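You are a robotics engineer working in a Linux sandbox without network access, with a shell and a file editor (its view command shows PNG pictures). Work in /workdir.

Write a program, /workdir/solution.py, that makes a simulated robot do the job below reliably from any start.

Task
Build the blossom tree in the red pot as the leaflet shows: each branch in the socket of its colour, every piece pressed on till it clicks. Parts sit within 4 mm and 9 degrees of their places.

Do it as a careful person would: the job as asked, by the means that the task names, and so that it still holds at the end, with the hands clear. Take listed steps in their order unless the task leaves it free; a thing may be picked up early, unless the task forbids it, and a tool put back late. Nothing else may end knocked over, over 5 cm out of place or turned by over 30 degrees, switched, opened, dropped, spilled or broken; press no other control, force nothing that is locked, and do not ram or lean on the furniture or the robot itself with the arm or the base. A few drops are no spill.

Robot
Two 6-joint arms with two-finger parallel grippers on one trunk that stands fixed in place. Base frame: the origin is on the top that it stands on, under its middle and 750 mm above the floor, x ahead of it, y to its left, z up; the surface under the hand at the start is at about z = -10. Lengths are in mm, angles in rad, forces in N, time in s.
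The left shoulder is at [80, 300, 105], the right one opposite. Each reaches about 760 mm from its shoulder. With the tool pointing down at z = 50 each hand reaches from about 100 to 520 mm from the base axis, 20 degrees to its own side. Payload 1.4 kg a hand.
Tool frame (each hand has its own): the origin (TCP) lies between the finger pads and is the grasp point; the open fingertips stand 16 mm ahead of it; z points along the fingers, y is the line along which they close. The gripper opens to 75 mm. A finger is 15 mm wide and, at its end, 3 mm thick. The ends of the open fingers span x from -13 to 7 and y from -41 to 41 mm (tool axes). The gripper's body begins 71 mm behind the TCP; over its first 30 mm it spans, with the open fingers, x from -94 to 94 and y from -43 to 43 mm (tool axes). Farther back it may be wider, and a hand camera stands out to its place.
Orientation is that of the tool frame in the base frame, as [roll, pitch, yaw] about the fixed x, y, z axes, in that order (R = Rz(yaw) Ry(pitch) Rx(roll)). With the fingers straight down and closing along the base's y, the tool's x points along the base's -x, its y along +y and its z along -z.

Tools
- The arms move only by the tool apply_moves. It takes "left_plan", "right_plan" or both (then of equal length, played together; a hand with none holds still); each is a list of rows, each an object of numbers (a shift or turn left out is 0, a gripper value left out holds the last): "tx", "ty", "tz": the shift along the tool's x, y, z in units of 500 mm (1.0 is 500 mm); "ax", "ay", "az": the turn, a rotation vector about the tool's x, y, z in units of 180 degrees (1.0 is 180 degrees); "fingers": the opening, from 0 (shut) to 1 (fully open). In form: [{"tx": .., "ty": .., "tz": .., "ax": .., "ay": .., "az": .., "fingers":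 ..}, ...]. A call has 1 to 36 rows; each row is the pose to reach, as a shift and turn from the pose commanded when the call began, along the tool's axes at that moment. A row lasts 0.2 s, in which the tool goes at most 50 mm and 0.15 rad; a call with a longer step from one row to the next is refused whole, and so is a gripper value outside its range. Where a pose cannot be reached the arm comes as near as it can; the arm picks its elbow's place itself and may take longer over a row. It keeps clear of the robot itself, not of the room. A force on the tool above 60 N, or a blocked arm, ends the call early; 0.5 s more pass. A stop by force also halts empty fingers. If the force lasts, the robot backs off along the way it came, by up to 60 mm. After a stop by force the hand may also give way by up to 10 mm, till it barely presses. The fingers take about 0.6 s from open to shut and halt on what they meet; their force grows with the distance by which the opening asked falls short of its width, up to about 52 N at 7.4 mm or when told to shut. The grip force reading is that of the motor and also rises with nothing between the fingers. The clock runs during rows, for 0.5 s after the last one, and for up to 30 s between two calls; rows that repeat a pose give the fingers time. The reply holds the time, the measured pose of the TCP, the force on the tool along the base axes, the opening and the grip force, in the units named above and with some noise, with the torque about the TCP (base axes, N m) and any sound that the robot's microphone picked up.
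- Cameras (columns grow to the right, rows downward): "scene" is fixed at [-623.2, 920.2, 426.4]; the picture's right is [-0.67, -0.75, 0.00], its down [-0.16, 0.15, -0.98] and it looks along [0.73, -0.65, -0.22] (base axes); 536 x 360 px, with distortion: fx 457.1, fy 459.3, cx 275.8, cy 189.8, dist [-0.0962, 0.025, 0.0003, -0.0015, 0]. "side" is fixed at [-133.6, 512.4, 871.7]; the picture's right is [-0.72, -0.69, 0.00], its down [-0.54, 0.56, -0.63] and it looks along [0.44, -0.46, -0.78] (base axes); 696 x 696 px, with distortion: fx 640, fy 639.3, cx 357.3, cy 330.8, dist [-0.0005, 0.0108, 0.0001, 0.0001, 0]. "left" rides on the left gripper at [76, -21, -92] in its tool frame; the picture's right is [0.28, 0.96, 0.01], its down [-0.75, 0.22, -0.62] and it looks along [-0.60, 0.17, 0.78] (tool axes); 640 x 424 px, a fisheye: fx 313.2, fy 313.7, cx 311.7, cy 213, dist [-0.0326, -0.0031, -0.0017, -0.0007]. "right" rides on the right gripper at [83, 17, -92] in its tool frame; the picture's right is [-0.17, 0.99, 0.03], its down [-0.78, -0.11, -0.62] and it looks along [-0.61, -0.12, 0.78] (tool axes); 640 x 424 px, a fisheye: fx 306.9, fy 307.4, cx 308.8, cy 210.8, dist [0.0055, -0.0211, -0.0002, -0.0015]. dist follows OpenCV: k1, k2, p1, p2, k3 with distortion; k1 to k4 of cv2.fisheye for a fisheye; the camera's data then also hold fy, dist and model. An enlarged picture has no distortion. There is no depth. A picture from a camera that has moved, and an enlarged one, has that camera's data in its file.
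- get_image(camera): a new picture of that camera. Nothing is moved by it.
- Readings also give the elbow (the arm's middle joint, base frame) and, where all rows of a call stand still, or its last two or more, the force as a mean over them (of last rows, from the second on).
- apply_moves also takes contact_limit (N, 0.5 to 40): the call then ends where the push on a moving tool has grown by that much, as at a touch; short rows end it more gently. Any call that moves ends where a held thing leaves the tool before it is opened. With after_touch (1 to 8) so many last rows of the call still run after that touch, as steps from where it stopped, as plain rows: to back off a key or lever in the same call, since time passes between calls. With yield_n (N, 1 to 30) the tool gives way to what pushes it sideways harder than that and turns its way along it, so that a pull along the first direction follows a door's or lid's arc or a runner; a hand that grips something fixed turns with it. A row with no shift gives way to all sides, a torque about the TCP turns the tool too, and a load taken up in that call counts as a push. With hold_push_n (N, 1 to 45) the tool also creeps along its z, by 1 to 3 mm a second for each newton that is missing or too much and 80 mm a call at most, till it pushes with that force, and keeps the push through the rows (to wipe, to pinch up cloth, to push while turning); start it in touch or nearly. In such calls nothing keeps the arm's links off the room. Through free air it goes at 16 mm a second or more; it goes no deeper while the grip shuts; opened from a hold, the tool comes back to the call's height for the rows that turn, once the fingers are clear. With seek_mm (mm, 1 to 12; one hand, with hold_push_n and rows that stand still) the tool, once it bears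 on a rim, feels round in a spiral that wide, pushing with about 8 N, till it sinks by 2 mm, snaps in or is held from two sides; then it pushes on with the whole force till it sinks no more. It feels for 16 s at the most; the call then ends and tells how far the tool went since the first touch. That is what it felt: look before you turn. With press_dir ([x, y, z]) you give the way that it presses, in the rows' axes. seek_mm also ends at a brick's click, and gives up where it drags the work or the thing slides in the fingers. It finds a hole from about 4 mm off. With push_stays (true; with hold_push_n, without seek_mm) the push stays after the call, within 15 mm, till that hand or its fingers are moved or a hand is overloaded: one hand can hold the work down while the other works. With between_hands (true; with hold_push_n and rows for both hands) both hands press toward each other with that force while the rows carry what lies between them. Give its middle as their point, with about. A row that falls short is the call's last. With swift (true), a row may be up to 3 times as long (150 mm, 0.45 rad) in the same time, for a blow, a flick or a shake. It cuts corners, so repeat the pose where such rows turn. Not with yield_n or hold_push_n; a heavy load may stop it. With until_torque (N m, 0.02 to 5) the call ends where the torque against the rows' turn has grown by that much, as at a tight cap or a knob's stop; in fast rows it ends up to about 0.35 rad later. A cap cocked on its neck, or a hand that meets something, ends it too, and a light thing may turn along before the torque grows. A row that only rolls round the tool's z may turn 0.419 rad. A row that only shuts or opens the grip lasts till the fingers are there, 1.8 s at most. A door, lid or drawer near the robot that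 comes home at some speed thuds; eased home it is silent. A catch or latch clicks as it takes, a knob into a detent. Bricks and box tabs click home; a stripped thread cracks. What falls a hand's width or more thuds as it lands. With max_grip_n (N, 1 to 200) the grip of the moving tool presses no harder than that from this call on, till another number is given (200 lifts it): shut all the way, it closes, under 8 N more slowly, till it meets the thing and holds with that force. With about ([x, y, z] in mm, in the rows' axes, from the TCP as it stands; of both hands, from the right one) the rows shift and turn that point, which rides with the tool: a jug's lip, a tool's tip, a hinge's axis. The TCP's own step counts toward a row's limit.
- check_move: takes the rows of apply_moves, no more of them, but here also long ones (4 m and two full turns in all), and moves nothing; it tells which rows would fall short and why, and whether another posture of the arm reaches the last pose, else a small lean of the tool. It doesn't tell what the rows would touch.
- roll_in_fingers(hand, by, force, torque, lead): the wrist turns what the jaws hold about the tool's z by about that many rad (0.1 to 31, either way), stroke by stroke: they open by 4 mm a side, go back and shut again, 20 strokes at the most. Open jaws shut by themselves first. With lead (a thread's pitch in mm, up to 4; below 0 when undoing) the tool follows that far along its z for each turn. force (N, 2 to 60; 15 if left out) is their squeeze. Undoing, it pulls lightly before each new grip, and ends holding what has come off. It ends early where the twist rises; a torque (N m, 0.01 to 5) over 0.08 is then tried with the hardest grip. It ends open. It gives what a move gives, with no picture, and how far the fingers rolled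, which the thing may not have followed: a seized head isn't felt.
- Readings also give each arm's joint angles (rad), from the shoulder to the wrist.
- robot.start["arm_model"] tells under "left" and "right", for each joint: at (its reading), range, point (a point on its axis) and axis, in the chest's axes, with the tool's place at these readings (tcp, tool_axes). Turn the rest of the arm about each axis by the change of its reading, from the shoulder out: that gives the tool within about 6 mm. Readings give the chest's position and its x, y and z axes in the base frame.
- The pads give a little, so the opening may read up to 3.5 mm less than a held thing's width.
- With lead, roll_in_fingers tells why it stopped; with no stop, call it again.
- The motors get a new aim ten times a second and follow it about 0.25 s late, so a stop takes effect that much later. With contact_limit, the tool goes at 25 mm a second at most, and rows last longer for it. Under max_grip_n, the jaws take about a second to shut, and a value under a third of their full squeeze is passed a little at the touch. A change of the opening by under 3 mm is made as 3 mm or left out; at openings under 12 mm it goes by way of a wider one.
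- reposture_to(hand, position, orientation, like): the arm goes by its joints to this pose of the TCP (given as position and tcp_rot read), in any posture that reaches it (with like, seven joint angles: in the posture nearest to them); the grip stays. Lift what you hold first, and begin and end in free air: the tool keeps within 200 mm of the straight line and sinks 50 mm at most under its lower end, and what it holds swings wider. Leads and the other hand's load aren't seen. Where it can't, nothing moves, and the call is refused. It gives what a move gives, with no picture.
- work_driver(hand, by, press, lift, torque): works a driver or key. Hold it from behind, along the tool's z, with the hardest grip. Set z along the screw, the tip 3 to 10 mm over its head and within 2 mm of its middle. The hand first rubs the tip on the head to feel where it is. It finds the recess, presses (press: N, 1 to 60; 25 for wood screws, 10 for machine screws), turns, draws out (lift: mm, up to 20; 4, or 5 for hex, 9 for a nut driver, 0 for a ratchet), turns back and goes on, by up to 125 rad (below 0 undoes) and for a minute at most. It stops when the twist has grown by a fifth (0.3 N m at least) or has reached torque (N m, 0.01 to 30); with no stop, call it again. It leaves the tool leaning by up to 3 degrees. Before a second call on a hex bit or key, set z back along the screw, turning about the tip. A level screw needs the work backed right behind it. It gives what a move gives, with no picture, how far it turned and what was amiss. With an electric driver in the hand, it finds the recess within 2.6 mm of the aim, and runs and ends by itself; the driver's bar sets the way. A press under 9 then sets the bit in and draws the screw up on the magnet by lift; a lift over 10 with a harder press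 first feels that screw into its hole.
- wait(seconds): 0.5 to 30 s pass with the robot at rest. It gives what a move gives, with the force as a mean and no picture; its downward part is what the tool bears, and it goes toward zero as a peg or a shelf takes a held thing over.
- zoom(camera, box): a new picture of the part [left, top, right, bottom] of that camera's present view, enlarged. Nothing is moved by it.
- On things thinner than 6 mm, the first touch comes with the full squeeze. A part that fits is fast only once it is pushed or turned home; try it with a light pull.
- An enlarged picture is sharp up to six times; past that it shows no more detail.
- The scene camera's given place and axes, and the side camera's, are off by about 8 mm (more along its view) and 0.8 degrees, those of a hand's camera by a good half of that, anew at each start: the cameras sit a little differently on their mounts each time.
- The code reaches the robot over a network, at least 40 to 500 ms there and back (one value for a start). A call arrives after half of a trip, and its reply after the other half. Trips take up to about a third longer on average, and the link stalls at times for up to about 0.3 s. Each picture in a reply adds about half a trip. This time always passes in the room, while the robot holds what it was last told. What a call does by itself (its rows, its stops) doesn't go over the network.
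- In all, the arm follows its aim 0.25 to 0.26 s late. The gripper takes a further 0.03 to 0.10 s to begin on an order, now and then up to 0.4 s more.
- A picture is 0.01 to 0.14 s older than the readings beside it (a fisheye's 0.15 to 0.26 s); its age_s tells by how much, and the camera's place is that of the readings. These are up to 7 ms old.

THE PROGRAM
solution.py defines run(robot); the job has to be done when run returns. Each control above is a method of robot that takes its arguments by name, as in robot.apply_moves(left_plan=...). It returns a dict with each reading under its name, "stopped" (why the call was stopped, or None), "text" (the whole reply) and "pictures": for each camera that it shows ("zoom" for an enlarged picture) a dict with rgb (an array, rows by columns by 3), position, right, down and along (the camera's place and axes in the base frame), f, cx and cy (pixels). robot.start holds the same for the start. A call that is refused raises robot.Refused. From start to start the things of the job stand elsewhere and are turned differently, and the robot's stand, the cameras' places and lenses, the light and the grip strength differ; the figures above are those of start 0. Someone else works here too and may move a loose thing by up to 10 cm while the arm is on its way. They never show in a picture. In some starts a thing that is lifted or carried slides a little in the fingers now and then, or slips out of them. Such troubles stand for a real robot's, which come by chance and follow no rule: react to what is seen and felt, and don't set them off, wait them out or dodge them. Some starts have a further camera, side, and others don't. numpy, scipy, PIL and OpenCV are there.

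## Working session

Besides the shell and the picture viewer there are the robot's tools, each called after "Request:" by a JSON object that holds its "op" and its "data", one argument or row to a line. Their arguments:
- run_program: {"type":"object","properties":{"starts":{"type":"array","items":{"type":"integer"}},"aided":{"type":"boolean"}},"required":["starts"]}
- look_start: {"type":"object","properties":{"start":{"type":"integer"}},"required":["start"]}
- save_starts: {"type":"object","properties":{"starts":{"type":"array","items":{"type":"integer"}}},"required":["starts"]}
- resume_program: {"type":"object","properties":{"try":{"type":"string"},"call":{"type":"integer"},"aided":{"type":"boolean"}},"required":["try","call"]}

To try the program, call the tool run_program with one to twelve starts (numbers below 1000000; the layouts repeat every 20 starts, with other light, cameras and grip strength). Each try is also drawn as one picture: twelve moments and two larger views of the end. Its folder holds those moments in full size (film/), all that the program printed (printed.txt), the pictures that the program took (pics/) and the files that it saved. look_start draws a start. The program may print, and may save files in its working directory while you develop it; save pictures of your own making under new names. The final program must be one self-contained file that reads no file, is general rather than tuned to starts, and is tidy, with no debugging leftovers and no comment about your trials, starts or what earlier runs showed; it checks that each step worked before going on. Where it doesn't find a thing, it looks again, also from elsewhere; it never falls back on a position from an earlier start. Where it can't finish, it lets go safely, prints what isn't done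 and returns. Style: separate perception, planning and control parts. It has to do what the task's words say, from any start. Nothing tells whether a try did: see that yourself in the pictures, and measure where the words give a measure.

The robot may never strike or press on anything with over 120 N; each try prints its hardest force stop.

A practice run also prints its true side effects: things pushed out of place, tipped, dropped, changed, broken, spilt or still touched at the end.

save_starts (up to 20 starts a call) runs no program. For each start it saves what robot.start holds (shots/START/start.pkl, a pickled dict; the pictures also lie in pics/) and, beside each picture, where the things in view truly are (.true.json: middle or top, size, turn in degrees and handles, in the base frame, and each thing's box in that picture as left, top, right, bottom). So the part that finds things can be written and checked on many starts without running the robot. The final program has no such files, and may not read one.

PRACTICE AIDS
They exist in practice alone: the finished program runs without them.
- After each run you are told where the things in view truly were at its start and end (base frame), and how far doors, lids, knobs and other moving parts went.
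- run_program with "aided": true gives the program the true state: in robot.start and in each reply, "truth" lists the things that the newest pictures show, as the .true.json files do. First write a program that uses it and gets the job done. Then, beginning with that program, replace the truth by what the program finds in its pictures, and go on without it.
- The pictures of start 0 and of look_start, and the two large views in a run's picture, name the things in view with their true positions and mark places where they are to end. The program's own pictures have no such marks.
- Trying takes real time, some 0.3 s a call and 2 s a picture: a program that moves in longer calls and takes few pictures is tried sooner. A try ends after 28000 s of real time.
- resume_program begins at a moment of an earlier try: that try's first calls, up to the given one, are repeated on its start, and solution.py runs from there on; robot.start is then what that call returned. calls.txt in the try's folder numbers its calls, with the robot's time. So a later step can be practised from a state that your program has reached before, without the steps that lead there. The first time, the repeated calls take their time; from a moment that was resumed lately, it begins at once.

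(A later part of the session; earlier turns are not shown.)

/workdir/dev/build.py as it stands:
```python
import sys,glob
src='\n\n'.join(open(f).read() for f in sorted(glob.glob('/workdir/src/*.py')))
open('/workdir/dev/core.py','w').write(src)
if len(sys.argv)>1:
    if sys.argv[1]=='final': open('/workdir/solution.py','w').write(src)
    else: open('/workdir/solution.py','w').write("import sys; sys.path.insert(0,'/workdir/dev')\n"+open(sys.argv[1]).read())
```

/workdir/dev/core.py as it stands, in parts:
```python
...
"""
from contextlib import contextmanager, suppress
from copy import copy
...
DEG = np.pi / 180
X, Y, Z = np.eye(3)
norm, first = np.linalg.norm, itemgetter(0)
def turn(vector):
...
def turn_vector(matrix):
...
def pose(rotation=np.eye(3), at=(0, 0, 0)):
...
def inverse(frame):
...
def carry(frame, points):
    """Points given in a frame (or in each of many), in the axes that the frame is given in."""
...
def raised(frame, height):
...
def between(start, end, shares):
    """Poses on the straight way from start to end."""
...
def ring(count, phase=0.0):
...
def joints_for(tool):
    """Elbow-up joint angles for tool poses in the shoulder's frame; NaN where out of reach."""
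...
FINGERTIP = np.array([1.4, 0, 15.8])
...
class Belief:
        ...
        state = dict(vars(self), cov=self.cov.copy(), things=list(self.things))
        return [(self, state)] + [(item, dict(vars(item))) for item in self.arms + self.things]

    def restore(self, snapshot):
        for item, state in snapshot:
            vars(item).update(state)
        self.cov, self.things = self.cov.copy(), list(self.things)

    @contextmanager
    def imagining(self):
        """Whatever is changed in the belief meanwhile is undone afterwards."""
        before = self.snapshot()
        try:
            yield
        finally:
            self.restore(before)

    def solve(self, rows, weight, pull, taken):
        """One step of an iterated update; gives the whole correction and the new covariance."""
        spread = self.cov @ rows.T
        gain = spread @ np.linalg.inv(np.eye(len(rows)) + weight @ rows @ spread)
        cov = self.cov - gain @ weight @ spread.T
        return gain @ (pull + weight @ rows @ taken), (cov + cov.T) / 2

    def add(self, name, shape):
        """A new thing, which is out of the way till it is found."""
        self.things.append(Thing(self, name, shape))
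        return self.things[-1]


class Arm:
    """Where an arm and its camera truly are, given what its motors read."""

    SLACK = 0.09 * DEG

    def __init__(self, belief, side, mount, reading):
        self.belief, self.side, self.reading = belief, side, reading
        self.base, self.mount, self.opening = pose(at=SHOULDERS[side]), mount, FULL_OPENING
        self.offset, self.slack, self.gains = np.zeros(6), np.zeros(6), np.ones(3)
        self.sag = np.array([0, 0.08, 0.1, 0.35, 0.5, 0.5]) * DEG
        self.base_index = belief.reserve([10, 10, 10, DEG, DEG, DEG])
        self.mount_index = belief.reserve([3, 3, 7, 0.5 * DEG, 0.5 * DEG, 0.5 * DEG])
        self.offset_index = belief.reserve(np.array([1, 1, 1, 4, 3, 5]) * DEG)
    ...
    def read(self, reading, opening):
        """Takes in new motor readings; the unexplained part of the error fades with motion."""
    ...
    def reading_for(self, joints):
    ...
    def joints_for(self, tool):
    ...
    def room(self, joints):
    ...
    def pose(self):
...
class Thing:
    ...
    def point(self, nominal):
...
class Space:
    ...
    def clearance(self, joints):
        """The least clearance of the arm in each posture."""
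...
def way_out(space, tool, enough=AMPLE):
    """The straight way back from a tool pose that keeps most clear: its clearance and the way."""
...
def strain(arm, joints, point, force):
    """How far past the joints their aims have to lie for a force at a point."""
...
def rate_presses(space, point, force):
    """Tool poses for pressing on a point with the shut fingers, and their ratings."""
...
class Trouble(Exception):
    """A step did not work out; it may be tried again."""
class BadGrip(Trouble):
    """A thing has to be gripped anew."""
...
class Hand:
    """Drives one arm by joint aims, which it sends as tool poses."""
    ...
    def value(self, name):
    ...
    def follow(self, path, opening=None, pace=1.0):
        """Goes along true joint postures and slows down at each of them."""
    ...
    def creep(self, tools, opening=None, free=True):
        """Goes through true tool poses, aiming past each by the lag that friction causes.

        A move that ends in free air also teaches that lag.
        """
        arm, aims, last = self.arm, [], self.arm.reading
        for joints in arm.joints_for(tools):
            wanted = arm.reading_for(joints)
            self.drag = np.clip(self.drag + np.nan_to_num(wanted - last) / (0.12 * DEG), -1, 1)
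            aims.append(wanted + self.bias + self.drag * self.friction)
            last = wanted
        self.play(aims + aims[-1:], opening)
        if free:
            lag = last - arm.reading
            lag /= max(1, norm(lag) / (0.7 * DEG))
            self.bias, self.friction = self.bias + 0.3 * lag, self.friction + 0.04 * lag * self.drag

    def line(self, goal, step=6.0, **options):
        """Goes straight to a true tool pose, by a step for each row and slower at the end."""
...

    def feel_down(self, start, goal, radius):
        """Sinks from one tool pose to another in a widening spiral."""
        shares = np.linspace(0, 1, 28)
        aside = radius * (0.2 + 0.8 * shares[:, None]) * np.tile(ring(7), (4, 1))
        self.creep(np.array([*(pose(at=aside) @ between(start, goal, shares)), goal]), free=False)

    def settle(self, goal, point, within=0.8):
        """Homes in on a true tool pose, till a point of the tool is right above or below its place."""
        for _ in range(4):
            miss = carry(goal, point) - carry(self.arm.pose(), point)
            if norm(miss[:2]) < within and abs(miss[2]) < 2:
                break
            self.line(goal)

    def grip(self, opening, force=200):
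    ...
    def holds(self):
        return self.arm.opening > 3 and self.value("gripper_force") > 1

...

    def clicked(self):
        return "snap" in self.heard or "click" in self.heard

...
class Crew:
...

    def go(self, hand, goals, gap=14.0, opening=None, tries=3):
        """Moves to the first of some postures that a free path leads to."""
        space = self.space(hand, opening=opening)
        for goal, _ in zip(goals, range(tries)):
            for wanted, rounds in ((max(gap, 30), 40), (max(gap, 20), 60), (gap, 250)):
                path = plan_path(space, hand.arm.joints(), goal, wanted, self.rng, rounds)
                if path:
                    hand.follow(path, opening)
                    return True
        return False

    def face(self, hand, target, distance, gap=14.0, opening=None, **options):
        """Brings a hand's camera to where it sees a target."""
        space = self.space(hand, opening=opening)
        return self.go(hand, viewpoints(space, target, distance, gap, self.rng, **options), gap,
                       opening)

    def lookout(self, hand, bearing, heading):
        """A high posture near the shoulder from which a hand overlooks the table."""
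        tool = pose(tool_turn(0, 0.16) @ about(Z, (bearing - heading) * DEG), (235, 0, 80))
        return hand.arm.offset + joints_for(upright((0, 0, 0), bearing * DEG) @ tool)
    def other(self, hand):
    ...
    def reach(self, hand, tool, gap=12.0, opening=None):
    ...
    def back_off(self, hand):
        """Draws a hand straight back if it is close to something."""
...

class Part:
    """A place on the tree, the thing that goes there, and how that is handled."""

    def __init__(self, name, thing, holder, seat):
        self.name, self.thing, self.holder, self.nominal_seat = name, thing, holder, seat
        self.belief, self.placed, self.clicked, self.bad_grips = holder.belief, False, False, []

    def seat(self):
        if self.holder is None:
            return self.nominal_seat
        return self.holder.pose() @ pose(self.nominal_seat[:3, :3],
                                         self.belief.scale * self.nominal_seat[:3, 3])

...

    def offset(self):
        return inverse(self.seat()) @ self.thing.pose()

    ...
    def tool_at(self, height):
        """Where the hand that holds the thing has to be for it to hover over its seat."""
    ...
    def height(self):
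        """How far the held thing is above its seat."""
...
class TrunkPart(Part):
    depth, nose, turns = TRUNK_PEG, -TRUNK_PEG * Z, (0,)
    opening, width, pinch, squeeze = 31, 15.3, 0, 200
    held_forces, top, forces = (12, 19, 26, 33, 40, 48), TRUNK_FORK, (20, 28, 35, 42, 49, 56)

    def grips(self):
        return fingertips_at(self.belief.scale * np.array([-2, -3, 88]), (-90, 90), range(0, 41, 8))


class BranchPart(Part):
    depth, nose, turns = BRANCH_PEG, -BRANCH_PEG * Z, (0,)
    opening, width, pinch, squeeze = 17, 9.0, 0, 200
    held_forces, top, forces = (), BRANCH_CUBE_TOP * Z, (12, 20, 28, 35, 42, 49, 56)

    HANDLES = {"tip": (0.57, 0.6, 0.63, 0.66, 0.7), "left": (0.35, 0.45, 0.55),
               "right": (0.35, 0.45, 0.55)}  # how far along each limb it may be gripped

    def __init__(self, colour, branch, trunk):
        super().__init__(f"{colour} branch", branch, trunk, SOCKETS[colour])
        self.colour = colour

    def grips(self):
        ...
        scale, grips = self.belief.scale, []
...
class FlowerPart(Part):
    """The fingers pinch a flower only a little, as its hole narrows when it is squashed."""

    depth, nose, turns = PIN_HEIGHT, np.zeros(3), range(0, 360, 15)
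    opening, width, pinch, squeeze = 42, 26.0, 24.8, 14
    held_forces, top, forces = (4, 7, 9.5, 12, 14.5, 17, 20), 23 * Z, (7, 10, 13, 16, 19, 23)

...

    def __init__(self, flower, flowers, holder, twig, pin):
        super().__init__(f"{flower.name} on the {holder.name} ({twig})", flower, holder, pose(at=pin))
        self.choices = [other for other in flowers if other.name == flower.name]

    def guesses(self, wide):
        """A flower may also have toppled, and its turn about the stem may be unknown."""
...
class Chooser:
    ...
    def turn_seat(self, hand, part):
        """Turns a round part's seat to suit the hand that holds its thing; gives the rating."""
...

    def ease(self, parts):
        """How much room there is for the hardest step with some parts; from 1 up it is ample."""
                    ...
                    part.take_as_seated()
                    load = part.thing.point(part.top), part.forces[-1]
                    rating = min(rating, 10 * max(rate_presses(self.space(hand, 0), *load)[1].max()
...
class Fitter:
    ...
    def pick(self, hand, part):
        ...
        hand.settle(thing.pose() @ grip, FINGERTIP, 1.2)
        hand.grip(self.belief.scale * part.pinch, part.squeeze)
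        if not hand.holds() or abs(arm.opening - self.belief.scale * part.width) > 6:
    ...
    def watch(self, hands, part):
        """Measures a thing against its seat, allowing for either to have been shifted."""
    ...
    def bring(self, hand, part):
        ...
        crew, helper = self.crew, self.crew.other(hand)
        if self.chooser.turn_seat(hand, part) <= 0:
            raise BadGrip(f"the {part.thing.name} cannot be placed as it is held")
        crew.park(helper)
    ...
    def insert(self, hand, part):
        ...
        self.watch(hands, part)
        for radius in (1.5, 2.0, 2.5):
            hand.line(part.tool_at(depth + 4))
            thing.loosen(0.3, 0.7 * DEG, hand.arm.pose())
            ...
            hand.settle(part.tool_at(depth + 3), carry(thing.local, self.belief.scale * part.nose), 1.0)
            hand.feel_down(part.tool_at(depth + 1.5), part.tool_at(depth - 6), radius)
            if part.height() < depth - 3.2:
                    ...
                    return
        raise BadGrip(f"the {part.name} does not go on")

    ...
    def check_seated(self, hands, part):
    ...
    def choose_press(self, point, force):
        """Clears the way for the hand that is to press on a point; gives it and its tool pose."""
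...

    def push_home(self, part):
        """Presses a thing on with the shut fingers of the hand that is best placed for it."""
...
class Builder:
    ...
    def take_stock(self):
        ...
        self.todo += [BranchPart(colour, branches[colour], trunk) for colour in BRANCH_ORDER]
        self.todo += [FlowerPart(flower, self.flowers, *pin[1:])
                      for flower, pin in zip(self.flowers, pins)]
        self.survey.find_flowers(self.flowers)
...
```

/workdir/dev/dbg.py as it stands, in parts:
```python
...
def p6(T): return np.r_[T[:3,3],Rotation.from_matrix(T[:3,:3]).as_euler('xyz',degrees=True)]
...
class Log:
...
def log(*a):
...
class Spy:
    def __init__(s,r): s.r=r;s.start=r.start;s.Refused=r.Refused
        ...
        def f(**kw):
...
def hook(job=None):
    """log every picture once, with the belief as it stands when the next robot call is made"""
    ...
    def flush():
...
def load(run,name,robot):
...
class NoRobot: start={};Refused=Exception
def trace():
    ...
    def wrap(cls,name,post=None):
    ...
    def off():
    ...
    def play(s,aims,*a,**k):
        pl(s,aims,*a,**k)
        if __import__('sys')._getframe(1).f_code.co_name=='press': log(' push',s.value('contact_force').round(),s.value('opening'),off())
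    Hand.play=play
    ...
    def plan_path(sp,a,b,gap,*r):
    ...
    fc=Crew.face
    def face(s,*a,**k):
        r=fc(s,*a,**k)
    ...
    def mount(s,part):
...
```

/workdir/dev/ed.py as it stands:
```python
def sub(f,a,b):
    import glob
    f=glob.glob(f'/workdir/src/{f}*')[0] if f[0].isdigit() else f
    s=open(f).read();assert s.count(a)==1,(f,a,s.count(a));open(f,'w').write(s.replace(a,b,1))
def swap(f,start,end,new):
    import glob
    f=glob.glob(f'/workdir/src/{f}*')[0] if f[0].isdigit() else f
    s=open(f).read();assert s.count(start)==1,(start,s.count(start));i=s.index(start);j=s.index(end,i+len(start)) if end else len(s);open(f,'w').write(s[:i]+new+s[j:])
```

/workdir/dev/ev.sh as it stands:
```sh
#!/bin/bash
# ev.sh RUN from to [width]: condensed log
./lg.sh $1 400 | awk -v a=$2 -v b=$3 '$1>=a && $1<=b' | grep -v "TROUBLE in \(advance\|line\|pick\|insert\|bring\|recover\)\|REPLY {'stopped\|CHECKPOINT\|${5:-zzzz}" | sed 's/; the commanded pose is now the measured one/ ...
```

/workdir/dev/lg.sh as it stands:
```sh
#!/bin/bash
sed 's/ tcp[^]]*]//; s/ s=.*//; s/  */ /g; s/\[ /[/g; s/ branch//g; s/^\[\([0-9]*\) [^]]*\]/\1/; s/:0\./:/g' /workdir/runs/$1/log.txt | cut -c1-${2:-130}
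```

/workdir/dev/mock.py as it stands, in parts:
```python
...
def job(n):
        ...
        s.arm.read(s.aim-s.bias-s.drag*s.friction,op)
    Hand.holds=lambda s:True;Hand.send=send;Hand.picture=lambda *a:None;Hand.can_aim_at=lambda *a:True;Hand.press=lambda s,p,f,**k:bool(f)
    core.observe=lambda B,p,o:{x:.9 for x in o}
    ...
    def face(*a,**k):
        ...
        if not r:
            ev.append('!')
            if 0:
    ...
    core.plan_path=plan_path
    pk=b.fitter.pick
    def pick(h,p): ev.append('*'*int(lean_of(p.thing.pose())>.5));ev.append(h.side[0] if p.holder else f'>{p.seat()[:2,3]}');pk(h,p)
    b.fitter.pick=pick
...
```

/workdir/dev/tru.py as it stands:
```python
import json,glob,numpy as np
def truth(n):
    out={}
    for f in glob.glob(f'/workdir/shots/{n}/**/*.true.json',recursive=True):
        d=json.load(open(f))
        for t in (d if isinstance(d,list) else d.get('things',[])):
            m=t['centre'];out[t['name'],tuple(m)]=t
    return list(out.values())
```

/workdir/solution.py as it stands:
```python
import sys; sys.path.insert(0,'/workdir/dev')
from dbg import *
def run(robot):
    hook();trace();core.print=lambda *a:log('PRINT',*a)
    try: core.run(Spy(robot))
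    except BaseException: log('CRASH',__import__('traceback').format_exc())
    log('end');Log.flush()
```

```bash
cd /workdir/dev; ./ev.sh 039_start1 358 503 125 " see \| line \|path\| push \|watch\|ANEW\|TROUBLE\|feel_down\|bring DONE\|insert DONE\|turn_seat"; grep -h "left the tool" ../runs/039_*/log.txt | grep PRINT | grep -o "row [0-9]*" | sort | uniq -c
```

```text
360 PRINT bl red (left): stopped in row 1 (right hand): the held thing left the tool
361 grip r F[0 0 -1] op42.2 g0 
372 find_flowers 13/13
372 best_flower right 0.44 [205. -332. 17.]
374 locate 374 right loc bl:00
374 locate 374 right loc bl:72
374 PRINT bl red (left): there is too little room to grip the bl
374 best_flower right 0.44 [243. -362. 17.]
376 locate 376 right loc bl:93
379 locate 379 right loc bl:93
381 grip r F[0 0 0] op26.0 g4 
383 locate 383 right loc bl:87
383 pick DONE False local[6.6 0.1 22.7 -155.8 7. 76.1]
385 PRINT bl red (left): stopped in row 34 (right hand): the held thing left the tool
387 locate 387 right loc bl:58
387 locate 387 right loc bl:75
406 REPLY {'heard': 'snap'}
408 grip r F[0 0 0] op41.6 g0 off[0. -0. -0. -0. 0. -0.]
411 release DONE off[0. -0.1 0.2 -0.1 0.5 -0.2] True local[49.8 26.8 45.4 -0.1 0.5 -75.2]
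411 PART 7 bl red (tip)
411 best_flower right 0.45 [257. -420. 17.]
414 locate 414 right loc bl:94
417 locate 417 right loc bl:92
419 grip r F[-1 0 0] op26.0 g4 
421 locate 421 right loc bl:85
421 pick DONE False local[7.1 -0.2 23.1 -155.9 -6.1 103.6]
436 REPLY {'heard': 'snap'}
438 grip r F[0 -1 1] op42.2 g0 off[0. -0. -0. -0. 0. -0.]
441 release DONE off[-0.2 -0.2 -0. -0.9 0.3 0.8] True local[102.1 0.2 39.1 -0.9 0.3 -104.2]
441 PART 8 sprig blue (right)
441 best_flower right 0.38 [315. -258. 17.]
444 locate 444 right loc sprig:98
447 locate 447 right loc sprig:93
450 PRINT sprig blue (right): stopped in row 1 (right hand): the held thing left the tool
451 grip r F[1 0 1] op42.0 g0 
462 find_flowers 10/10
462 best_flower right 0.38 [315. -258. 17.]
464 locate 464 right loc sprig:00
464 locate 464 right loc sprig:00
464 PRINT sprig blue (right): the sprig is not where it was
474 find_flowers 10/10
474 best_flower right 0.36 [267. -284. 17.]
476 locate 476 right loc sprig:00
476 locate 476 right loc sprig:83
476 PRINT sprig blue (right): there is too little room to grip the sprig
476 best_flower right 0.38 [351. -386. 17.]
478 locate 478 right loc sprig:97
481 locate 481 right loc sprig:90
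485 grip r F[-3 -1 -1] op25.1 g14 
487 PRINT sprig blue (right): stopped in row 1 (right hand): the held thing left the tool
487 PRINT Stopped: the sprig blue (right) could not be fitted.
487 PRINT Not done: sprig blue (right), bl on the blue (left), bl on the blue (tip), sprig on the white (right), bl on the wh
500 grip r F[0 -2 0] op41.8 g0 off[0. 0. 0. 0. 0. 0.]
502 release DONE off[0.1 -0.6 1.4 -0.3 0.1 0.5] False local[159.6 120.5 -3.3 -0.3 0.1 -149.5]
503 end
     57 row 1
      3 row 2
      1 row 30
      1 row 34
      1 row 6
```

```bash
cd /workdir/dev; rm -f ../view/a.png; python3 m.py a 2 600 ../runs/039_start5/ov_012[01].jpg; ./ev.sh 038_start5 108 122 110 " see "
```

```text
108 pick DONE False local[-56.8 -1.3 32.4 -179.6 9.7 -0.2]
108 turn_seat left 0.12
108 path left 30 None 1.8s
108 path left 20 5 1.2s
111 bring DONE off[-0.4 -2. 25.3 -0.2 0.1 0.8] False local[-56.8 -1.3 32.4 -179.6 9.7 -0.2]
113 watch off[1.6 -3.3 22.8 -0.2 -1.9 1.9]
114 line e[0.1 -1.1 0.5] l F[0 -1 -2] op9.2 g53 off[-1.2 0.8 20.4 0.1 0.3 -0.4]
116 watch off[-2.3 1.4 20.4 0.8 0.7 0.2]
117 line e[-0.5 -0.4 0.8] l F[0 1 0] op9.2 g53 off[-0.3 0.9 19.7 0.1 0.2 -0.3]
118 line e[-0.5 -0. -1.2] l F[1 0 0] op9.2 g53 off[0.4 1. 16.8 0.2 -0.6 -0.4]
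119 line e[-0.2 -0.1 -0. ] l F[0 -1 1] op9.2 g53 off[-0.1 0.3 18.7 -0. 0.1 -0.1]
120 feel_down l F[-1 -1 2] op9.2 g52 off[1.3 -0.5 11.2 -0.3 0.1 -0.1]
121 line e[-0.1 0.5 1.5] l F[-1 1 3] op9.2 g53 off[0.5 -0.2 1.7 -0. -0.2 0.1]
121 insert DONE off[0.5 -0.2 1.7 -0. -0.2 0.1] False local[-56. -0.5 33.3 -179.4 11.2 -2.1]
122 grip l F[-1 -1 2] op17.4 g0 off[0. -0. 0. -0. 0. 0.]
```

View /workdir/view/a.png

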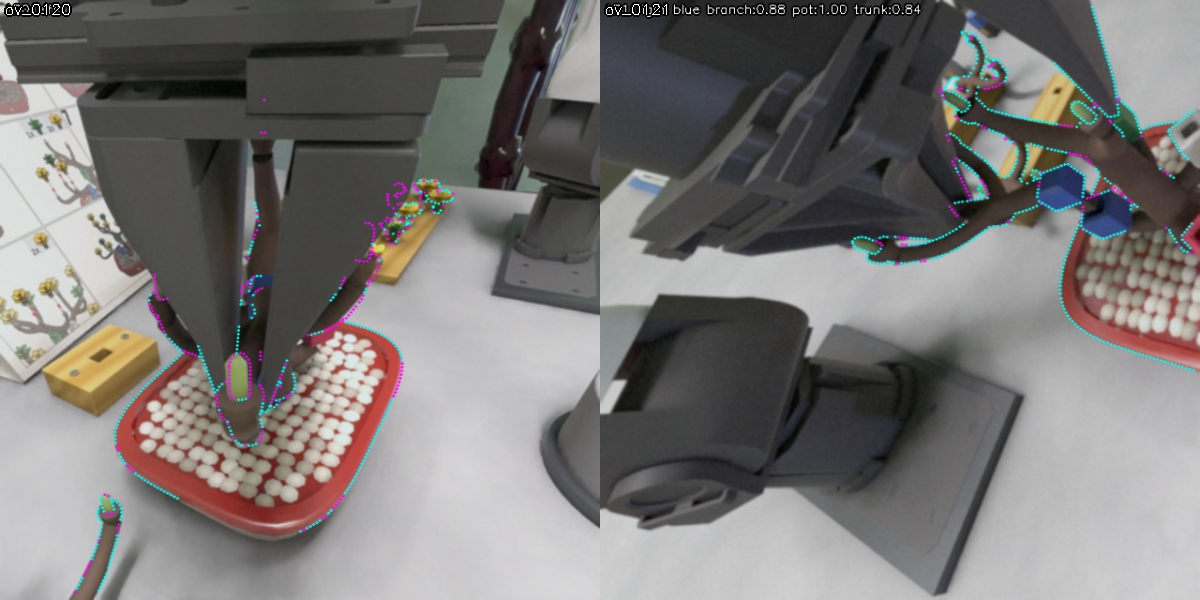

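```bash
cd /workdir/dev; cat > q.py <<'E'
from ed import *
# control
sub('50','''        A move that ends in free air also teaches that lag.
        """
        arm, aims, last = self.arm, [], self.arm.reading
        for joints in arm.joints_for(tools):
''','''        It stops short of the joints' limits.  A move that ends in free air also teaches the lag.
        """
        arm, aims, last = self.arm, [], self.arm.reading
        for joints in arm.joints_for(tools):
            if arm.room(joints) < min(0.02, arm.room(arm.joints())):
                break
''')
swap('50','    def feel_down(','    def settle(','''    def feel_down(self, start, goal, radius, pivot, wobble=0.0):
        """Sinks from one tool pose to another in a widening spiral, wobbling about a point."""
        shares = np.linspace(0, 1, 28)
        spiral = (0.2 + 0.8 * shares[:, None]) * np.tile(ring(7), (4, 1))
        stirs = pose(turn(wobble * spiral), pivot + radius * spiral) @ pose(at=-pivot)
        self.creep(np.array([*(stirs @ between(start, goal, shares)), goal]), free=False)

''')
sub('50','''    def clicked(self):''','''    @contextmanager
    def bearing_on(self, point, force):
        """Keeps a steady push down at a point meanwhile."""
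        past = strain(self.arm, self.arm.joints(), point, -force * Z)
        ramp = self.aim + np.outer(np.linspace(0, 1, 9), past)
        self.play(ramp[1:])
        try:
            yield
        finally:
            self.play(ramp[-2::-1])

    def clicked(self):''')
sub('50','''self.arm.opening > 3 and self.value("gripper_force") > 1''','self.arm.opening > 3')
# crew
swap('60','    def go(self','    def face(','''    def go(self, hand, goals, gap=14.0, opening=None, tries=3):
        """Moves to the first of some postures that a free path leads to.

        The fingers take a new opening on the way, or at the end if they start close to something.
        """
        space, start = self.space(hand, opening=opening), hand.arm.joints()
        if opening is not None and space.clearance(start)[0] < abs(opening - hand.arm.opening) / 3:
            arrived = self.go(hand, goals, gap, None, tries)
            if arrived:
                hand.grip(opening)
            return arrived
        for goal, _ in zip(goals, range(tries)):
            for wanted, rounds in ((max(gap, 30), 40), (max(gap, 20), 60), (gap, 250)):
                path = plan_path(space, start, goal, wanted, self.rng, rounds)
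                if path:
                    hand.follow(path, opening)
                    return True
        return False

''')
# fitting
sub('70','''    """A place on the tree, the thing that goes there, and how that is handled."""
''','''    """A place on the tree, the thing that goes there, and how that is handled."""

    anchors = ()  # the parts on which the other hand may hold the tree down while this is pressed
''')
sub('70','''    def offset(self):''','''    def summit(self):
        return self.thing.point(self.top)

    def offset(self):''')
sub('70','opening, width, pinch, squeeze = 31, 15.3, 0, 200','opening, width, squeeze = 31, 15.3, 200')
sub('70','opening, width, pinch, squeeze = 17, 9.0, 0, 200','opening, width, squeeze = 17, 9.0, 200')
sub('70','''    """The fingers pinch a flower only a little, as its hole narrows when it is squashed."""

''','')
sub('70','opening, width, pinch, squeeze = 42, 26.0, 24.8, 14','opening, width, squeeze = 42, 25.0, 7')
sub('70','(4, 7, 9.5, 12, 14.5, 17, 20), 23 * Z, (7, 10, 13, 16, 19, 23)','(4, 7, 9.5, 12, 14.5, 17, 20), 23 * Z, (8, 13, 17, 21, 25, 30, 36)')
sub('70','''    def __init__(self, flower, flowers, holder, twig, pin):''','''    def __init__(self, flower, flowers, anchors, holder, twig, pin):''')
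sub('70','''        self.choices = [other for other in flowers if other.name == flower.name]
''','''        self.choices = [other for other in flowers if other.name == flower.name]
        self.anchors = anchors
''')
sub('70','hand.grip(self.belief.scale * part.pinch, part.squeeze)','hand.grip(0, part.squeeze)')
sub('70','load = part.thing.point(part.top), part.forces[-1]','load = part.summit(), part.forces[-1]')
sub('70','''    def ease(self, parts):''','''    def steadying(self, hand, tool, part):
        """The best place to hold the tree down while a hand presses: rating, part and tool pose."""
        helper, options = self.crew.other(hand), [(0.0, None, None)]
        with self.belief.imagining():
            hand.arm.read(hand.arm.reading_for(hand.arm.joints_for(raised(tool, 10))), 0)
            space = self.crew.space(helper, opening=0, wary=True)
            for anchor in part.anchors:
                tools, ratings = rate_presses(space, anchor.summit(), STEADYING_FORCE)
                apart = norm(carry(tools, -150 * Z[None])[:, 0] - carry(tool, -150 * Z), axis=1)
                ratings *= np.tanh(apart / 300)
                options.append((ratings.max(), anchor, tools[ratings.argmax()]))
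        return max(options, key=first)

    def ease(self, parts):''')
sub('70','''        if self.chooser.turn_seat(hand, part) <= 0:
''','''        if self.chooser.turn_seat(hand, part) <= 0 and part.holder:
''')
sub('70','''        for radius in (1.5, 2.0, 2.5):
''','''        for radius, wobble in ((1.5, 3 * DEG), (2.0, 4 * DEG), (2.5, 5 * DEG)):
''')
swap('70','''            hand.feel_down(part.tool_at(depth + 1.5)''','''        raise BadGrip(f"the {part.name} does not go on")''','''            seat = part.seat()[:3, 3]
            hand.feel_down(part.tool_at(depth + 1.5), part.tool_at(depth - 6), radius, seat)
            if part.height() > depth - 3.2:
                continue
            hand.line(part.tool_at(0.5), 3.0, free=False)
            if part.height() > 4:
                hand.feel_down(part.tool_at(part.height()), part.tool_at(0), 0.5, seat, wobble)
            if part.height() < 4:
                part.clicked = hand.press(seat, part.held_forces)
                return
''')
swap('70','    def push_home(self',None,'''    @contextmanager
    def touching(self, hand, part, planned_tool):
        """Keeps the shut fingers of a hand on top of a part meanwhile."""
        crew, planned = self.crew, part.summit()

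        def tool(height):
            return pose(at=part.summit() - planned + height * Z) @ planned_tool

        _, way = way_out(crew.space(hand, opening=0), tool(8))
        crew.reach(hand, pose(at=way) @ tool(8), 10.0, opening=0)
        hand.heard = ""
        hand.line(tool(8))
        self.watch([hand], part)
        hand.settle(tool(3), FINGERTIP)
        hand.line(tool(-0.5), 2.0, free=False)
        yield
        hand.line(tool(8), free=False)
        crew.back_off(hand)

    def push_home(self, part):
        """Presses a thing on with the hand that is best placed; the other may steady the tree."""
        planned = part.summit()
        hand, tool = self.choose_press(planned, part.forces[-1])
        helper, (_, anchor, helper_tool) = self.crew.other(hand), self.chooser.steadying(hand, tool, part)
        with ExitStack() as stack:
            if anchor:
                stack.enter_context(self.touching(helper, anchor, helper_tool))
                stack.enter_context(helper.bearing_on(anchor.summit(), STEADYING_FORCE))
            with self.touching(hand, part, pose(at=part.summit() - planned) @ tool):
                part.clicked = hand.press(part.summit(), part.forces)
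        self.check_seated([hand], part)
        if not part.clicked:
            raise Trouble(f"the {part.name} did not click")
''')
sub('70','class Part:','STEADYING_FORCE = 18.0\n\n\nclass Part:')
sub('80','''        self.todo += [FlowerPart(flower, self.flowers, *pin[1:])
''','''        self.todo += [FlowerPart(flower, self.flowers, self.todo[1:] * (pin[1] is not trunk), *pin[1:])
''')
sub('dbg.py','''log(' push',s.value('contact_force').round(),s.value('opening'),off())''','''log(' push',s.value('contact_force').round(),s.value('opening'),off(),'tip',(carry(s.arm.pose(),FINGERTIP)-Log.tip).round(1),(turn_vector(s.arm.pose()@inverse(Log.T))/DEG).round(1),'oth',s.reply[('left' if s.side=='right' else 'right')+'_contact_force'][2])
    pr=Hand.press
    def press(s,p,f,**k):
        Log.T=s.arm.pose();Log.tip=carry(s.arm.pose(),FINGERTIP)
        if f: log('press',s.side[0],p6(s.arm.pose()).round(),'d',(p-Log.tip).round(1),'j',s.arm.joints(),'st',strain(s.arm,s.arm.joints(),p,-f[-1]*Z))
        return pr(s,p,f,**k)
    Hand.press=press
    wrap(Chooser,'steadying',lambda s,a,k,r:f'{r[0]:.2f} {r[1] and r[1].name}')''')
E
python3 q.py; cat > e7.py <<'E'
from dbg import *
def run(robot):
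    hook();trace();core.print=lambda *a:log('PRINT',*a)
    import json
    key=min(json.load(open('/workdir/dev/resume.json')),key=lambda k:abs(k['time']-robot.start['time']))
    try:
        b=load(key['run'],key['ck'],robot)['b'];log('RESUME',key)
        wood={}
        for p in b.todo:
            if isinstance(p,FlowerPart) and 'anchors' not in vars(p):
                T=next(t for t in b.belief.things if t.name=='trunk')
                p.anchors=[BranchPart(t.name.split()[0],t,T) for t in b.belief.things if 'branch' in t.name]
        exec(key.get('code',''),globals(),locals())
        for k in range(key['n']): b.mount(b.todo[0]);b.todo.pop(0)
    except BaseException: log('CRASH',__import__('traceback').format_exc())
    log('end');Log.flush()
E
cat > rs.py <<'E'
# rs.py RUN:CK:N[:code] ... -> writes resume.json and prints the calls
import sys,json,re
out=[]
for a in sys.argv[1:]:
    run,ck,n,*code=a.split(':',3)
    l=next(l for l in open(f'/workdir/runs/{run}/log.txt') if f'CHECKPOINT {ck} ' in l)
    call,t=re.match(r'\[(\d+) (\d+)s',l).groups();out.append(dict(run=run,ck=ck,n=int(n),time=float(t),code=''.join(code)));print(run,'call',call,t)
json.dump(out,open('/workdir/dev/resume.json','w'))
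E
python3 rs.py 039_start7:4:4 039_start5:1:1 "038_start5:5:1:for p in b.todo: p.placed=False;p.bad_grips=[];p.choices=[f for f in b.flowers if f.name==p.name.split()[0]];b.board=[f.centre() for f in b.flowers]"; python3 build.py e7.py
```

```text
039_start7 call 219 490
039_start5 call 96 217
038_start5 call 247 551
```

```bash
cd /workdir/dev; python3 - <<'E'
from ed import *
sub('00','import contextmanager, suppress','import ExitStack, contextmanager, suppress')
sub('mock.py','Hand.press=lambda s,p,f,**k:bool(f)','Hand.press=lambda s,p,f,**k:bool(f) and not (os.environ.get("HARD") and f is FlowerPart.held_forces)')
sub('mock.py','''    pk=b.fitter.pick
''','''    sd=b.chooser.steadying
    def steadying(h,t,p):
        r=sd(h,t,p)
        if p.anchors: ev.append(f'({h.side[0]}{r[1].name[0].upper() if r[1] else "-"}{r[0]*10:.0f})')
        return r
    b.chooser.steadying=steadying
    pk=b.fitter.pick
''')
sub('mock.py',"ev.append('!')","ev.append('')")
E
python3 build.py e7.py; HARD=1 python3 mock.py 27 25 31 22
```

```text
27 turn0 rllllr(rG6)r(rG6)r(rG7)r(r-0)r(lW6)r(r-0)r(rG5)r(rR5)r(rG6)>[ 400. -120.]r(rR3)r(r-0)l(lR6)rr 206s robot 1351s
25 turn-12 lllllr(rG3)r(rB6)r(rG7)r(r-0)r(r-0)l(lW7)r(rB4)r(rB3)r(rG6)r(rB2)r(rB1)[blossom on the green branch (left): the left hand has no free way @touching]FAIL 211s robot 1184s
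31 turn-22 lllllr(rG6)r(rG6)r(rG7)l(lW6)l(r-0)l(r-0)r(rG6)r(rG5)r(rG6)>[240.   0.]l(lR3)l(lR3)l(lR5)r[blossom on the trunk (right): the right hand has no free way @approach]FAIL 226s robot 1289s
22 turn-12 lllllr(rG6)r(rB6)r(rG7)l(lR4)r(r-0)l(lW6)r(rB3)r(rB3)r(rG6)l(lR5)l(lR5)l(lR5)rr 233s robot 1447s
```

Request:
{"op": "resume_program", "data": {
  "try": "039_start7",
  "call": 219
}}

```text
start 7: the program ran to its end; ended at 1074 s after 236 calls; force stops 0; side effects: the hand isn't clear of bt trunk; picture: runs/040_start7/film.png
truly, at the start (base frame, mm): tree trunk middle [417.0, 42.0, 88.0], turned -101.0 degrees; red banded branch middle [338.0, 340.0, 42.0], turned -73.0 degrees; blue banded branch middle [409.0, 192.0, 42.0], turned 54.0 degrees; white banded branch middle [436.0, 329.0, 42.0], turned -149.0 degrees; green banded branch middle [315.0, 218.0, 42.0], turned 127.0 degrees; yellow blossom middle [235.0, -190.0, 22.0], turned -100.0 degrees; yellow blossom middle [213.0, -370.0, 22.0], turned -113.0 degrees; yellow blossom middle [271.0, -266.0, 22.0], turned -108.0 degrees; yellow blossom middle [347.0, -266.0, 22.0], turned -88.0 degrees; green leaf sprig middle [285.0, -215.0, 22.0], turned -93.0 degrees; yellow blossom middle [219.0, -265.0, 22.0], turned -96.0 degrees; yellow blossom middle [345.0, -326.0, 22.0], turned -93.0 degrees; green leaf sprig middle [258.0, -443.0, 22.0], turned -104.0 degrees; yellow blossom middle [341.0, -215.0, 22.0], turned -116.0 degrees; yellow blossom middle [198.0, -315.0, 22.0], turned -92.0 degrees; green leaf sprig middle [308.0, -375.0, 22.0], turned -98.0 degrees
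truly, at the end (base frame, mm): tree trunk middle [271.0, 29.0, 110.0], turned -96.0 degrees; red banded branch middle [218.0, -40.0, 108.0], turned -98.0 degrees; blue banded branch middle [239.0, 106.0, 118.0], turned -96.0 degrees; white banded branch middle [317.0, -28.0, 135.0], turned -98.0 degrees; green banded branch middle [325.0, 73.0, 145.0], turned -96.0 degrees; yellow blossom middle [235.0, -190.0, 22.0], turned -100.0 degrees; yellow blossom middle [213.0, -370.0, 22.0], turned -113.0 degrees; yellow blossom middle [271.0, -266.0, 22.0], turned -108.0 degrees; yellow blossom middle [109.0, -184.0, 15.0], turned 176.0 degrees; green leaf sprig middle [285.0, -215.0, 22.0], turned -93.0 degrees; yellow blossom middle [219.0, -265.0, 22.0], turned -96.0 degrees; yellow blossom middle [241.0, -57.0, 146.0], turned -15.0 degrees; green leaf sprig middle [258.0, -443.0, 22.0], turned -104.0 degrees; yellow blossom middle [187.0, -86.0, 140.0], turned -90.0 degrees; yellow blossom middle [198.0, -315.0, 22.0], turned -92.0 degrees; green leaf sprig middle [193.0, -25.0, 134.0], turned -89.0 degrees
```

Request:
{"op": "resume_program", "data": {
  "try": "038_start5",
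  "call": 247
}}

```text
start 5: the program ran to its end; ended at 635 s after 33 calls; force stops 0; side effects: none; picture: runs/041_start5/film.png
truly, at the start (base frame, mm): tree trunk middle [344.0, 76.0, 78.0], turned -92.0 degrees; red banded branch middle [220.0, 358.0, 34.0], turned -64.0 degrees; blue banded branch middle [312.0, 224.0, 34.0], turned 63.0 degrees; white banded branch middle [316.0, 363.0, 34.0], turned -140.0 degrees; green banded branch middle [217.0, 234.0, 34.0], turned 136.0 degrees; yellow blossom middle [215.0, -177.0, 14.0], turned -107.0 degrees; yellow blossom middle [186.0, -374.0, 14.0], turned -85.0 degrees; yellow blossom middle [211.0, -311.0, 14.0], turned -88.0 degrees; yellow blossom middle [276.0, -419.0, 14.0], turned -76.0 degrees; green leaf sprig middle [295.0, -345.0, 14.0], turned -101.0 degrees; yellow blossom middle [270.0, -191.0, 14.0], turned -85.0 degrees; yellow blossom middle [243.0, -385.0, 14.0], turned -90.0 degrees; green leaf sprig middle [268.0, -300.0, 14.0], turned -98.0 degrees; yellow blossom middle [333.0, -194.0, 14.0], turned -90.0 degrees; yellow blossom middle [208.0, -417.0, 14.0], turned -81.0 degrees; green leaf sprig middle [208.0, -255.0, 14.0], turned -96.0 degrees
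truly, at the end (base frame, mm): tree trunk middle [206.0, 72.0, 100.0], turned -92.0 degrees; red banded branch middle [159.0, 1.0, 98.0], turned -94.0 degrees; blue banded branch middle [170.0, 145.0, 108.0], turned -92.0 degrees; white banded branch middle [255.0, 20.0, 124.0], turned -93.0 degrees; green banded branch middle [256.0, 119.0, 135.0], turned -92.0 degrees; yellow blossom middle [215.0, -177.0, 14.0], turned -107.0 degrees; yellow blossom middle [186.0, -374.0, 14.0], turned -85.0 degrees; yellow blossom middle [211.0, -311.0, 14.0], turned -88.0 degrees; yellow blossom middle [276.0, -419.0, 14.0], turned -76.0 degrees; green leaf sprig middle [295.0, -345.0, 14.0], turned -101.0 degrees; yellow blossom middle [270.0, -191.0, 14.0], turned -85.0 degrees; yellow blossom middle [243.0, -385.0, 14.0], turned -90.0 degrees; green leaf sprig middle [134.0, 14.0, 123.0], turned 64.0 degrees; yellow blossom middle [333.0, -194.0, 14.0], turned -90.0 degrees; yellow blossom middle [208.0, -417.0, 14.0], turned -81.0 degrees; green leaf sprig middle [208.0, -255.0, 14.0], turned -96.0 degrees
```

```bash
cd /workdir/dev; ./ev.sh 041_start5 0 33 100 " see \|path\|watch\|locate"| tail -n +6; echo; ./ev.sh 040_start7 20 236 150 " see \|path\|watch\| line \|TROUBLE\|ANEW\|turn_seat\|bring DONE\|insert DONE\|feel_down" | sed 's/off\[[^]]*\] tip/tip/; s/local.*//'
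```

```text
7 line e[0.2 -0.8 0.1] r F[-1 0 1] op42.0 g0 
8 grip r F[-2 0 1] op24.4 g6 
9 line e[-0.5 -0.1 -2.2] r F[0 -1 -1] op24.4 g7 
10 pick DONE False local[10.7 -0. 21. -146.3 -7.6 102.5]
10 turn_seat right 0.47
13 bring DONE off[-2. 0.8 20.4 -0.2 0.7 -0.2] False local[10.7 -0. 21. -146.3 -7.6 102.5]
16 line e[-1.7 -0.6 -1.9] r F[-1 0 -1] op24.4 g6 off[2. -0.2 11.2 0.2 -0.6 -0. ]
19 line e[-0.1 -0.8 -1.4] r F[0 -1 -1] op24.4 g6 off[0.6 0.7 10.7 0.1 -0.4 -0.1]
20 feel_down r F[1 -2 3] op24.4 g6 off[-1.9 -2.6 8.8 -1.2 0.7 -0.3]
21 line e[-0.6 -0.9 -2.5] r F[-1 0 -1] op24.4 g7 off[1. 0.6 10.7 0.1 -0.2 -0. ]
24 line e[-0.6 0.5 0.6] r F[0 -1 0] op24.4 g7 off[0.3 -0.7 12.7 0.1 -0.1 0. ]
25 feel_down r F[0 -1 1] op24.4 g6 off[1.4 -1.5 5.7 -0.6 -0. 0.1]
26 line e[-1.5 0.5 5.1] r F[0 1 4] op24.1 g5 off[1.1 -1.5 5.6 -0.6 -0. 0.1]
27 feel_down r F[-4 -4 -2] op29.1 g9 off[-0.1 -0.5 0.8 -0.4 0.1 -0.1]
27 press r [135. 12. 139. -179. 35. -45.] d [3. -3.1 -10.6] j [1.17 0.01 0.24 1.05 0.57 -1.1 ] st [0
28 REPLY {'heard': 'snap'}
28 push [-0. 1. 3.] 29.1 off[0.5 -0.2 -0.4 -0.1 -0.4 0. ] tip [-0.3 -0.4 -1.2] [-0.5 0.3 0.1] oth -1
29 push [1. 3. 2.] 29.1 off[0.1 -0.3 0.3 -0.3 -0.1 0.3] tip [-0.1 -0.3 -0.6] [-0.2 0.1 0.4] oth -1.0
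29 insert DONE off[0.1 -0.3 0.3 -0.3 -0.1 0.3] True local[10.2 -0.1 21.6 -146.5 -8.2 103.3]
30 grip r F[0 0 0] op42.3 g0 off[-0. 0. 0. -0. 0. -0.]
31 line e[0.9 0. -0.6] r F[-1 -1 -1] op42.3 g0 off[-0. 0. 0. -0. 0. -0.]
33 release DONE off[-0. -0.1 0. -0.1 0.3 -1. ] True local[52.1 -28.7 34. -0.1 0.3 -31. ]
33 end

21 release DONE off[-0.3 0. 1.6 -0.3 -0. -0.4] False 
23 choose_press left
23 steadying 0.00 None
28 press l [295. 8. 146. -180. 15. 130.] d [-1.4 3.6 -2.8] j [-0.89 0.36 -0.25 1.21 -0.01 -0.02] st [-0. 0.25 0.19 0.11 -0. -0. ]
29 push [0. 1. 13.] 0.0 tip [0.1 0.4 -1.3] [0.1 -0.2 0.1] oth -1.4
30 push [-2. 2. 18.] 0.0 tip [0.1 0.7 -2.2] [0.2 -0.2 0.1] oth -2.5
31 push [0. -1. 27.] 0.0 tip [-0.3 2.3 -7.9] [1.1 0.3 0.2] oth -1.8
32 push [-4. 4. -3.] 0.0 tip [0.8 -0.2 -0. ] [-0.2 -0.6 0.1] oth -1.9
35 PRINT white: the white did not click
41 locate 41 left loc white:95
44 choose_press right
44 steadying 0.00 None
50 press r [296. 9. 146. -180. 15. -130.] d [-3.3 -2.7 -2.3] j [0.92 0.39 -0.3 1.22 0. 0.05] st [0. 0.26 0.19 0.11 -0. -0. ]
51 push [-2. -3. 10.] 0.0 tip [-0.6 -0.4 -2.1] [-0.4 0.4 0.1] oth 0.7
52 push [-0. 2. 20.] 0.0 tip [-0.8 -0.6 -3. ] [-0.4 0.4 0.1] oth 0.8
53 push [-0. -0. 25.] 0.0 tip [-2. -1.7 -5.8] [-0.9 0.9 0.1] oth 1.4
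54 push [-2. -2. 28.] 0.0 tip [-1.6 -3.4 -10.5] [-1.6 1. 0.1] oth 0.7
55 REPLY {'heard': 'snap'}
55 push [-1. -2. 34.] 0.0 tip [2.2 -8.8 -12.4] [-3.4 0.2 -0. ] oth 1.1
56 push [-2. -4. -2.] 0.0 tip [4.3 -6. -1.2] [-1.5 -0.8 -0.2] oth 0.7
59 push_home DONE off[-0.4 0.1 0.6 -0.5 -0.2 -0.6] True 
59 PART 5 sprig red (right)
59 best_flower right 0.33 [307. -382. 19.]
61 grip r F[0 1 0] op42.0 g0 
62 locate 62 right loc sprig:98
65 locate 65 right loc sprig:1.00
67 grip r F[1 0 0] op25.2 g17 
69 locate 69 right loc sprig:98
69 pick DONE False 
80 press r [204. -21. 147. 179. 15. -132.] d [-0.7 -1.1 -11.8] j [1.09 0.1 0.06 1.17 -0.03 0.24] st [0. 0.07 0.07 0.04 -0.01 -0. ]
81 push [-1. -0. 5.] 29.6 tip [0.5 -0.8 -0.6] [-0.2 -0.2 0. ] oth 0.9
82 push [-0. 1. 9.] 29.6 tip [-0.2 -0.3 -1. ] [-0.4 -0.2 -0. ] oth 0.5
83 push [0. -0. 11.] 29.6 tip [-0. -0.5 -1.3] [-0.5 -0.2 0.2] oth 1.0
84 REPLY {'heard': 'snap'}
84 push [-2. -1. 12.] 29.9 tip [-0.3 -1.1 -2.6] [-0.7 -0.1 0.3] oth 1.2
85 push [1. 2. 3.] 29.9 tip [-0. -0.6 -1.2] [-0.5 -0.3 0.2] oth 1.3
86 grip r F[0 0 1] op41.8 g0 off[0. 0. -0. 0. 0. -0.]
89 release DONE off[0. -0. 0. -0.6 -0.2 -0.1] True 
89 PART 6 bl red (left)
89 best_flower right 0.32 [345. -332. 20.]
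92 locate 92 right loc bl:95
95 locate 95 right loc bl:97
97 grip r F[0 0 0] op27.0 g4 
99 locate 99 right loc bl:88
99 pick DONE False 
112 press r [247. -60. 157. 179. 24. -131.] d [-0.9 -1.5 -10.5] j [0.92 -0.09 0.23 1.01 0.01 0.05] st [0. 0.07 0.08 0.12 -0. -0. ]
113 push [-1. -1. 3.] 29.9 tip [0.3 -1.1 -1.3] [-0.1 -0.3 0. ] oth 1.1
114 push [1. 0. 7.] 29.9 tip [0.2 -1.1 -1.6] [-0.3 -0.2 -0.1] oth 0.3
115 push [1. 0. 9.] 29.9 tip [-0.8 -0.7 -1.8] [-0.3 -0.2 0.1] oth 1.7
116 push [-1. -0. 10.] 29.9 tip [-1. -0.9 -2.1] [-0.5 -0.1 0. ] oth 0.9
117 push [-1. -1. 12.] 29.9 tip [-1. -1.2 -2.6] [-0.7 -0. 0.2] oth 0.3
118 push [-0. -1. 15.] 29.9 tip [-2.1 -1.9 -3.3] [-0.7 0.1 0.2] oth 1.4
119 push [0. -0. 20.] 29.9 tip [-2. -2.5 -3.7] [-0.9 0.2 -0. ] oth 1.5
120 push [-1. -2. -3.] 29.9 tip [0.1 0.1 -0.5] [-0.1 -0.4 -0.1] oth 0.5
121 grip r F[-1 -2 -1] op41.8 g0 off[0. -0. -0. -0. 0. -0.]
124 release DONE off[0.2 -0.5 1.4 -0.4 0.4 -0.5] False 
126 choose_press right
126 steadying 0.61 green
138 press r [251. -57. 175. 180. 20. -130.] d [-3.9 -3.1 -2.6] j [0.92 0.01 0.06 1.16 0. 0.04] st [0. 0.13 0.13 0.15 -0. -0. ]
139 push [1. 1. 8.] 0.0 tip [-0.6 -0.5 -1.3] [-0.2 -0.1 0.1] oth 17.5
140 push [-1. 0. 10.] 0.0 tip [-1. -0.4 -2.2] [-0.3 0.1 0.1] oth 18.1
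141 push [-0. 1. 15.] 0.0 tip [-1.3 -0.9 -2.8] [-0.4 0.1 0. ] oth 17.9
142 REPLY {'heard': 'snap'}
142 push [-2. -0. 17.] 0.0 tip [-2. -1.9 -4.5] [-0.8 0.4 0.2] oth 18.5
143 push [2. 2. 3.] 0.0 tip [-0.5 -0. -1.3] [-0.1 -0.2 0. ] oth 17.7
149 push_home DONE off[0.1 0.2 0.8 -0.3 0.5 -0.9] True 
149 PART 7 bl red (tip)
149 best_flower right 0.33 [347. -270. 19.]
152 locate 152 right loc bl:94
155 locate 155 right loc bl:94
157 grip r F[5 1 2] op24.9 g6 
159 locate 159 right loc bl:94
159 pick DONE False 
168 press r [193. -81. 151. 180. 15. -129.] d [-1.6 -1.6 -9.8] j [1.03 -0.12 0.25 1.19 -0.01 0.13] st [0. 0.06 0.07 0.04 -0. -0. ]
169 push [1. 0. 6.] 29.9 tip [0.3 -0.5 -0.4] [-0.1 -0.1 0.1] oth 0.4
170 push [-0. -1. 8.] 29.9 tip [-0.2 -0.1 -0.9] [-0.1 -0.1 0.3] oth 0.8
171 push [-0. -0. 10.] 29.9 tip [-0.1 -0.4 -1.1] [-0.3 -0.1 0.2] oth 0.6
172 push [0. -0. 13.] 29.9 tip [-0.4 -0.2 -1.4] [-0.4 -0. 0.2] oth 0.5
173 push [-1. -1. 13.] 29.9 tip [-1.9 -0.8 -2.6] [-0.5 0.4 0.3] oth 1.0
174 push [-1. 0. 5.] 28.1 tip [-4.3 -8.9 -20.7] [-4.4 2.2 0.3] oth 0.0
175 push [-2. -4. -4.] 28.1 tip [-0.8 -1.4 -5.4] [-1.1 0.3 0.1] oth 0.1
176 REPLY {'heard': 'thud'}
176 grip r F[0 -1 -1] op42.0 g0 off[0. -0. -0. 0. 0. -0.]
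179 PRINT bl red (tip): the bl or its seat is not where it should be
185 locate 185 left loc bl:00
185 locate 185 left loc bl:00
188 locate 188 right loc bl:00
188 locate 188 right loc bl:00
208 find_flowers 12/12
208 best_flower right 0.32 [345. -218. 19.]
210 locate 210 right loc bl:96
213 locate 213 right loc bl:97
215 grip r F[2 0 2] op26.1 g11 
217 locate 217 right loc bl:96
217 pick DONE False 
226 press r [188. -89. 152. 179. 14. -127.] d [-1.3 -1.5 -10.5] j [1.03 -0.15 0.28 1.2 0. 0.1 ] st [0. 0.06 0.07 0.04 -0. -0. ]
227 push [-0. -1. 3.] 29.9 tip [-0.3 -0.1 -0.5] [0.3 -0.1 0.1] oth 0.7
228 push [1. -0. 8.] 29.9 tip [-0.5 -0.3 -0.7] [0.2 -0.3 0.1] oth 0.8
229 push [0. -0. 10.] 29.9 tip [-1. -0.1 -1. ] [0.2 -0.1 0.4] oth 0.8
230 push [1. 1. 12.] 29.9 tip [-1. -0.2 -1.1] [0.1 -0.2 0.2] oth 0.5
231 REPLY {'heard': 'snap'}
231 push [-2. -1. 11.] 29.9 tip [-2.6 -3.8 -4.4] [-0.9 0.2 0.3] oth 0.8
232 push [2. 2. 3.] 29.9 tip [0.1 -1.4 -1.8] [-0.3 -0.5 -0.1] oth 1.0
233 grip r F[1 0 1] op41.8 g0 off[0. 0. -0. -0. 0. -0.]
236 release DONE off[0.2 -0.1 -0.1 -0.4 -0.3 -1. ] True 
236 end
```

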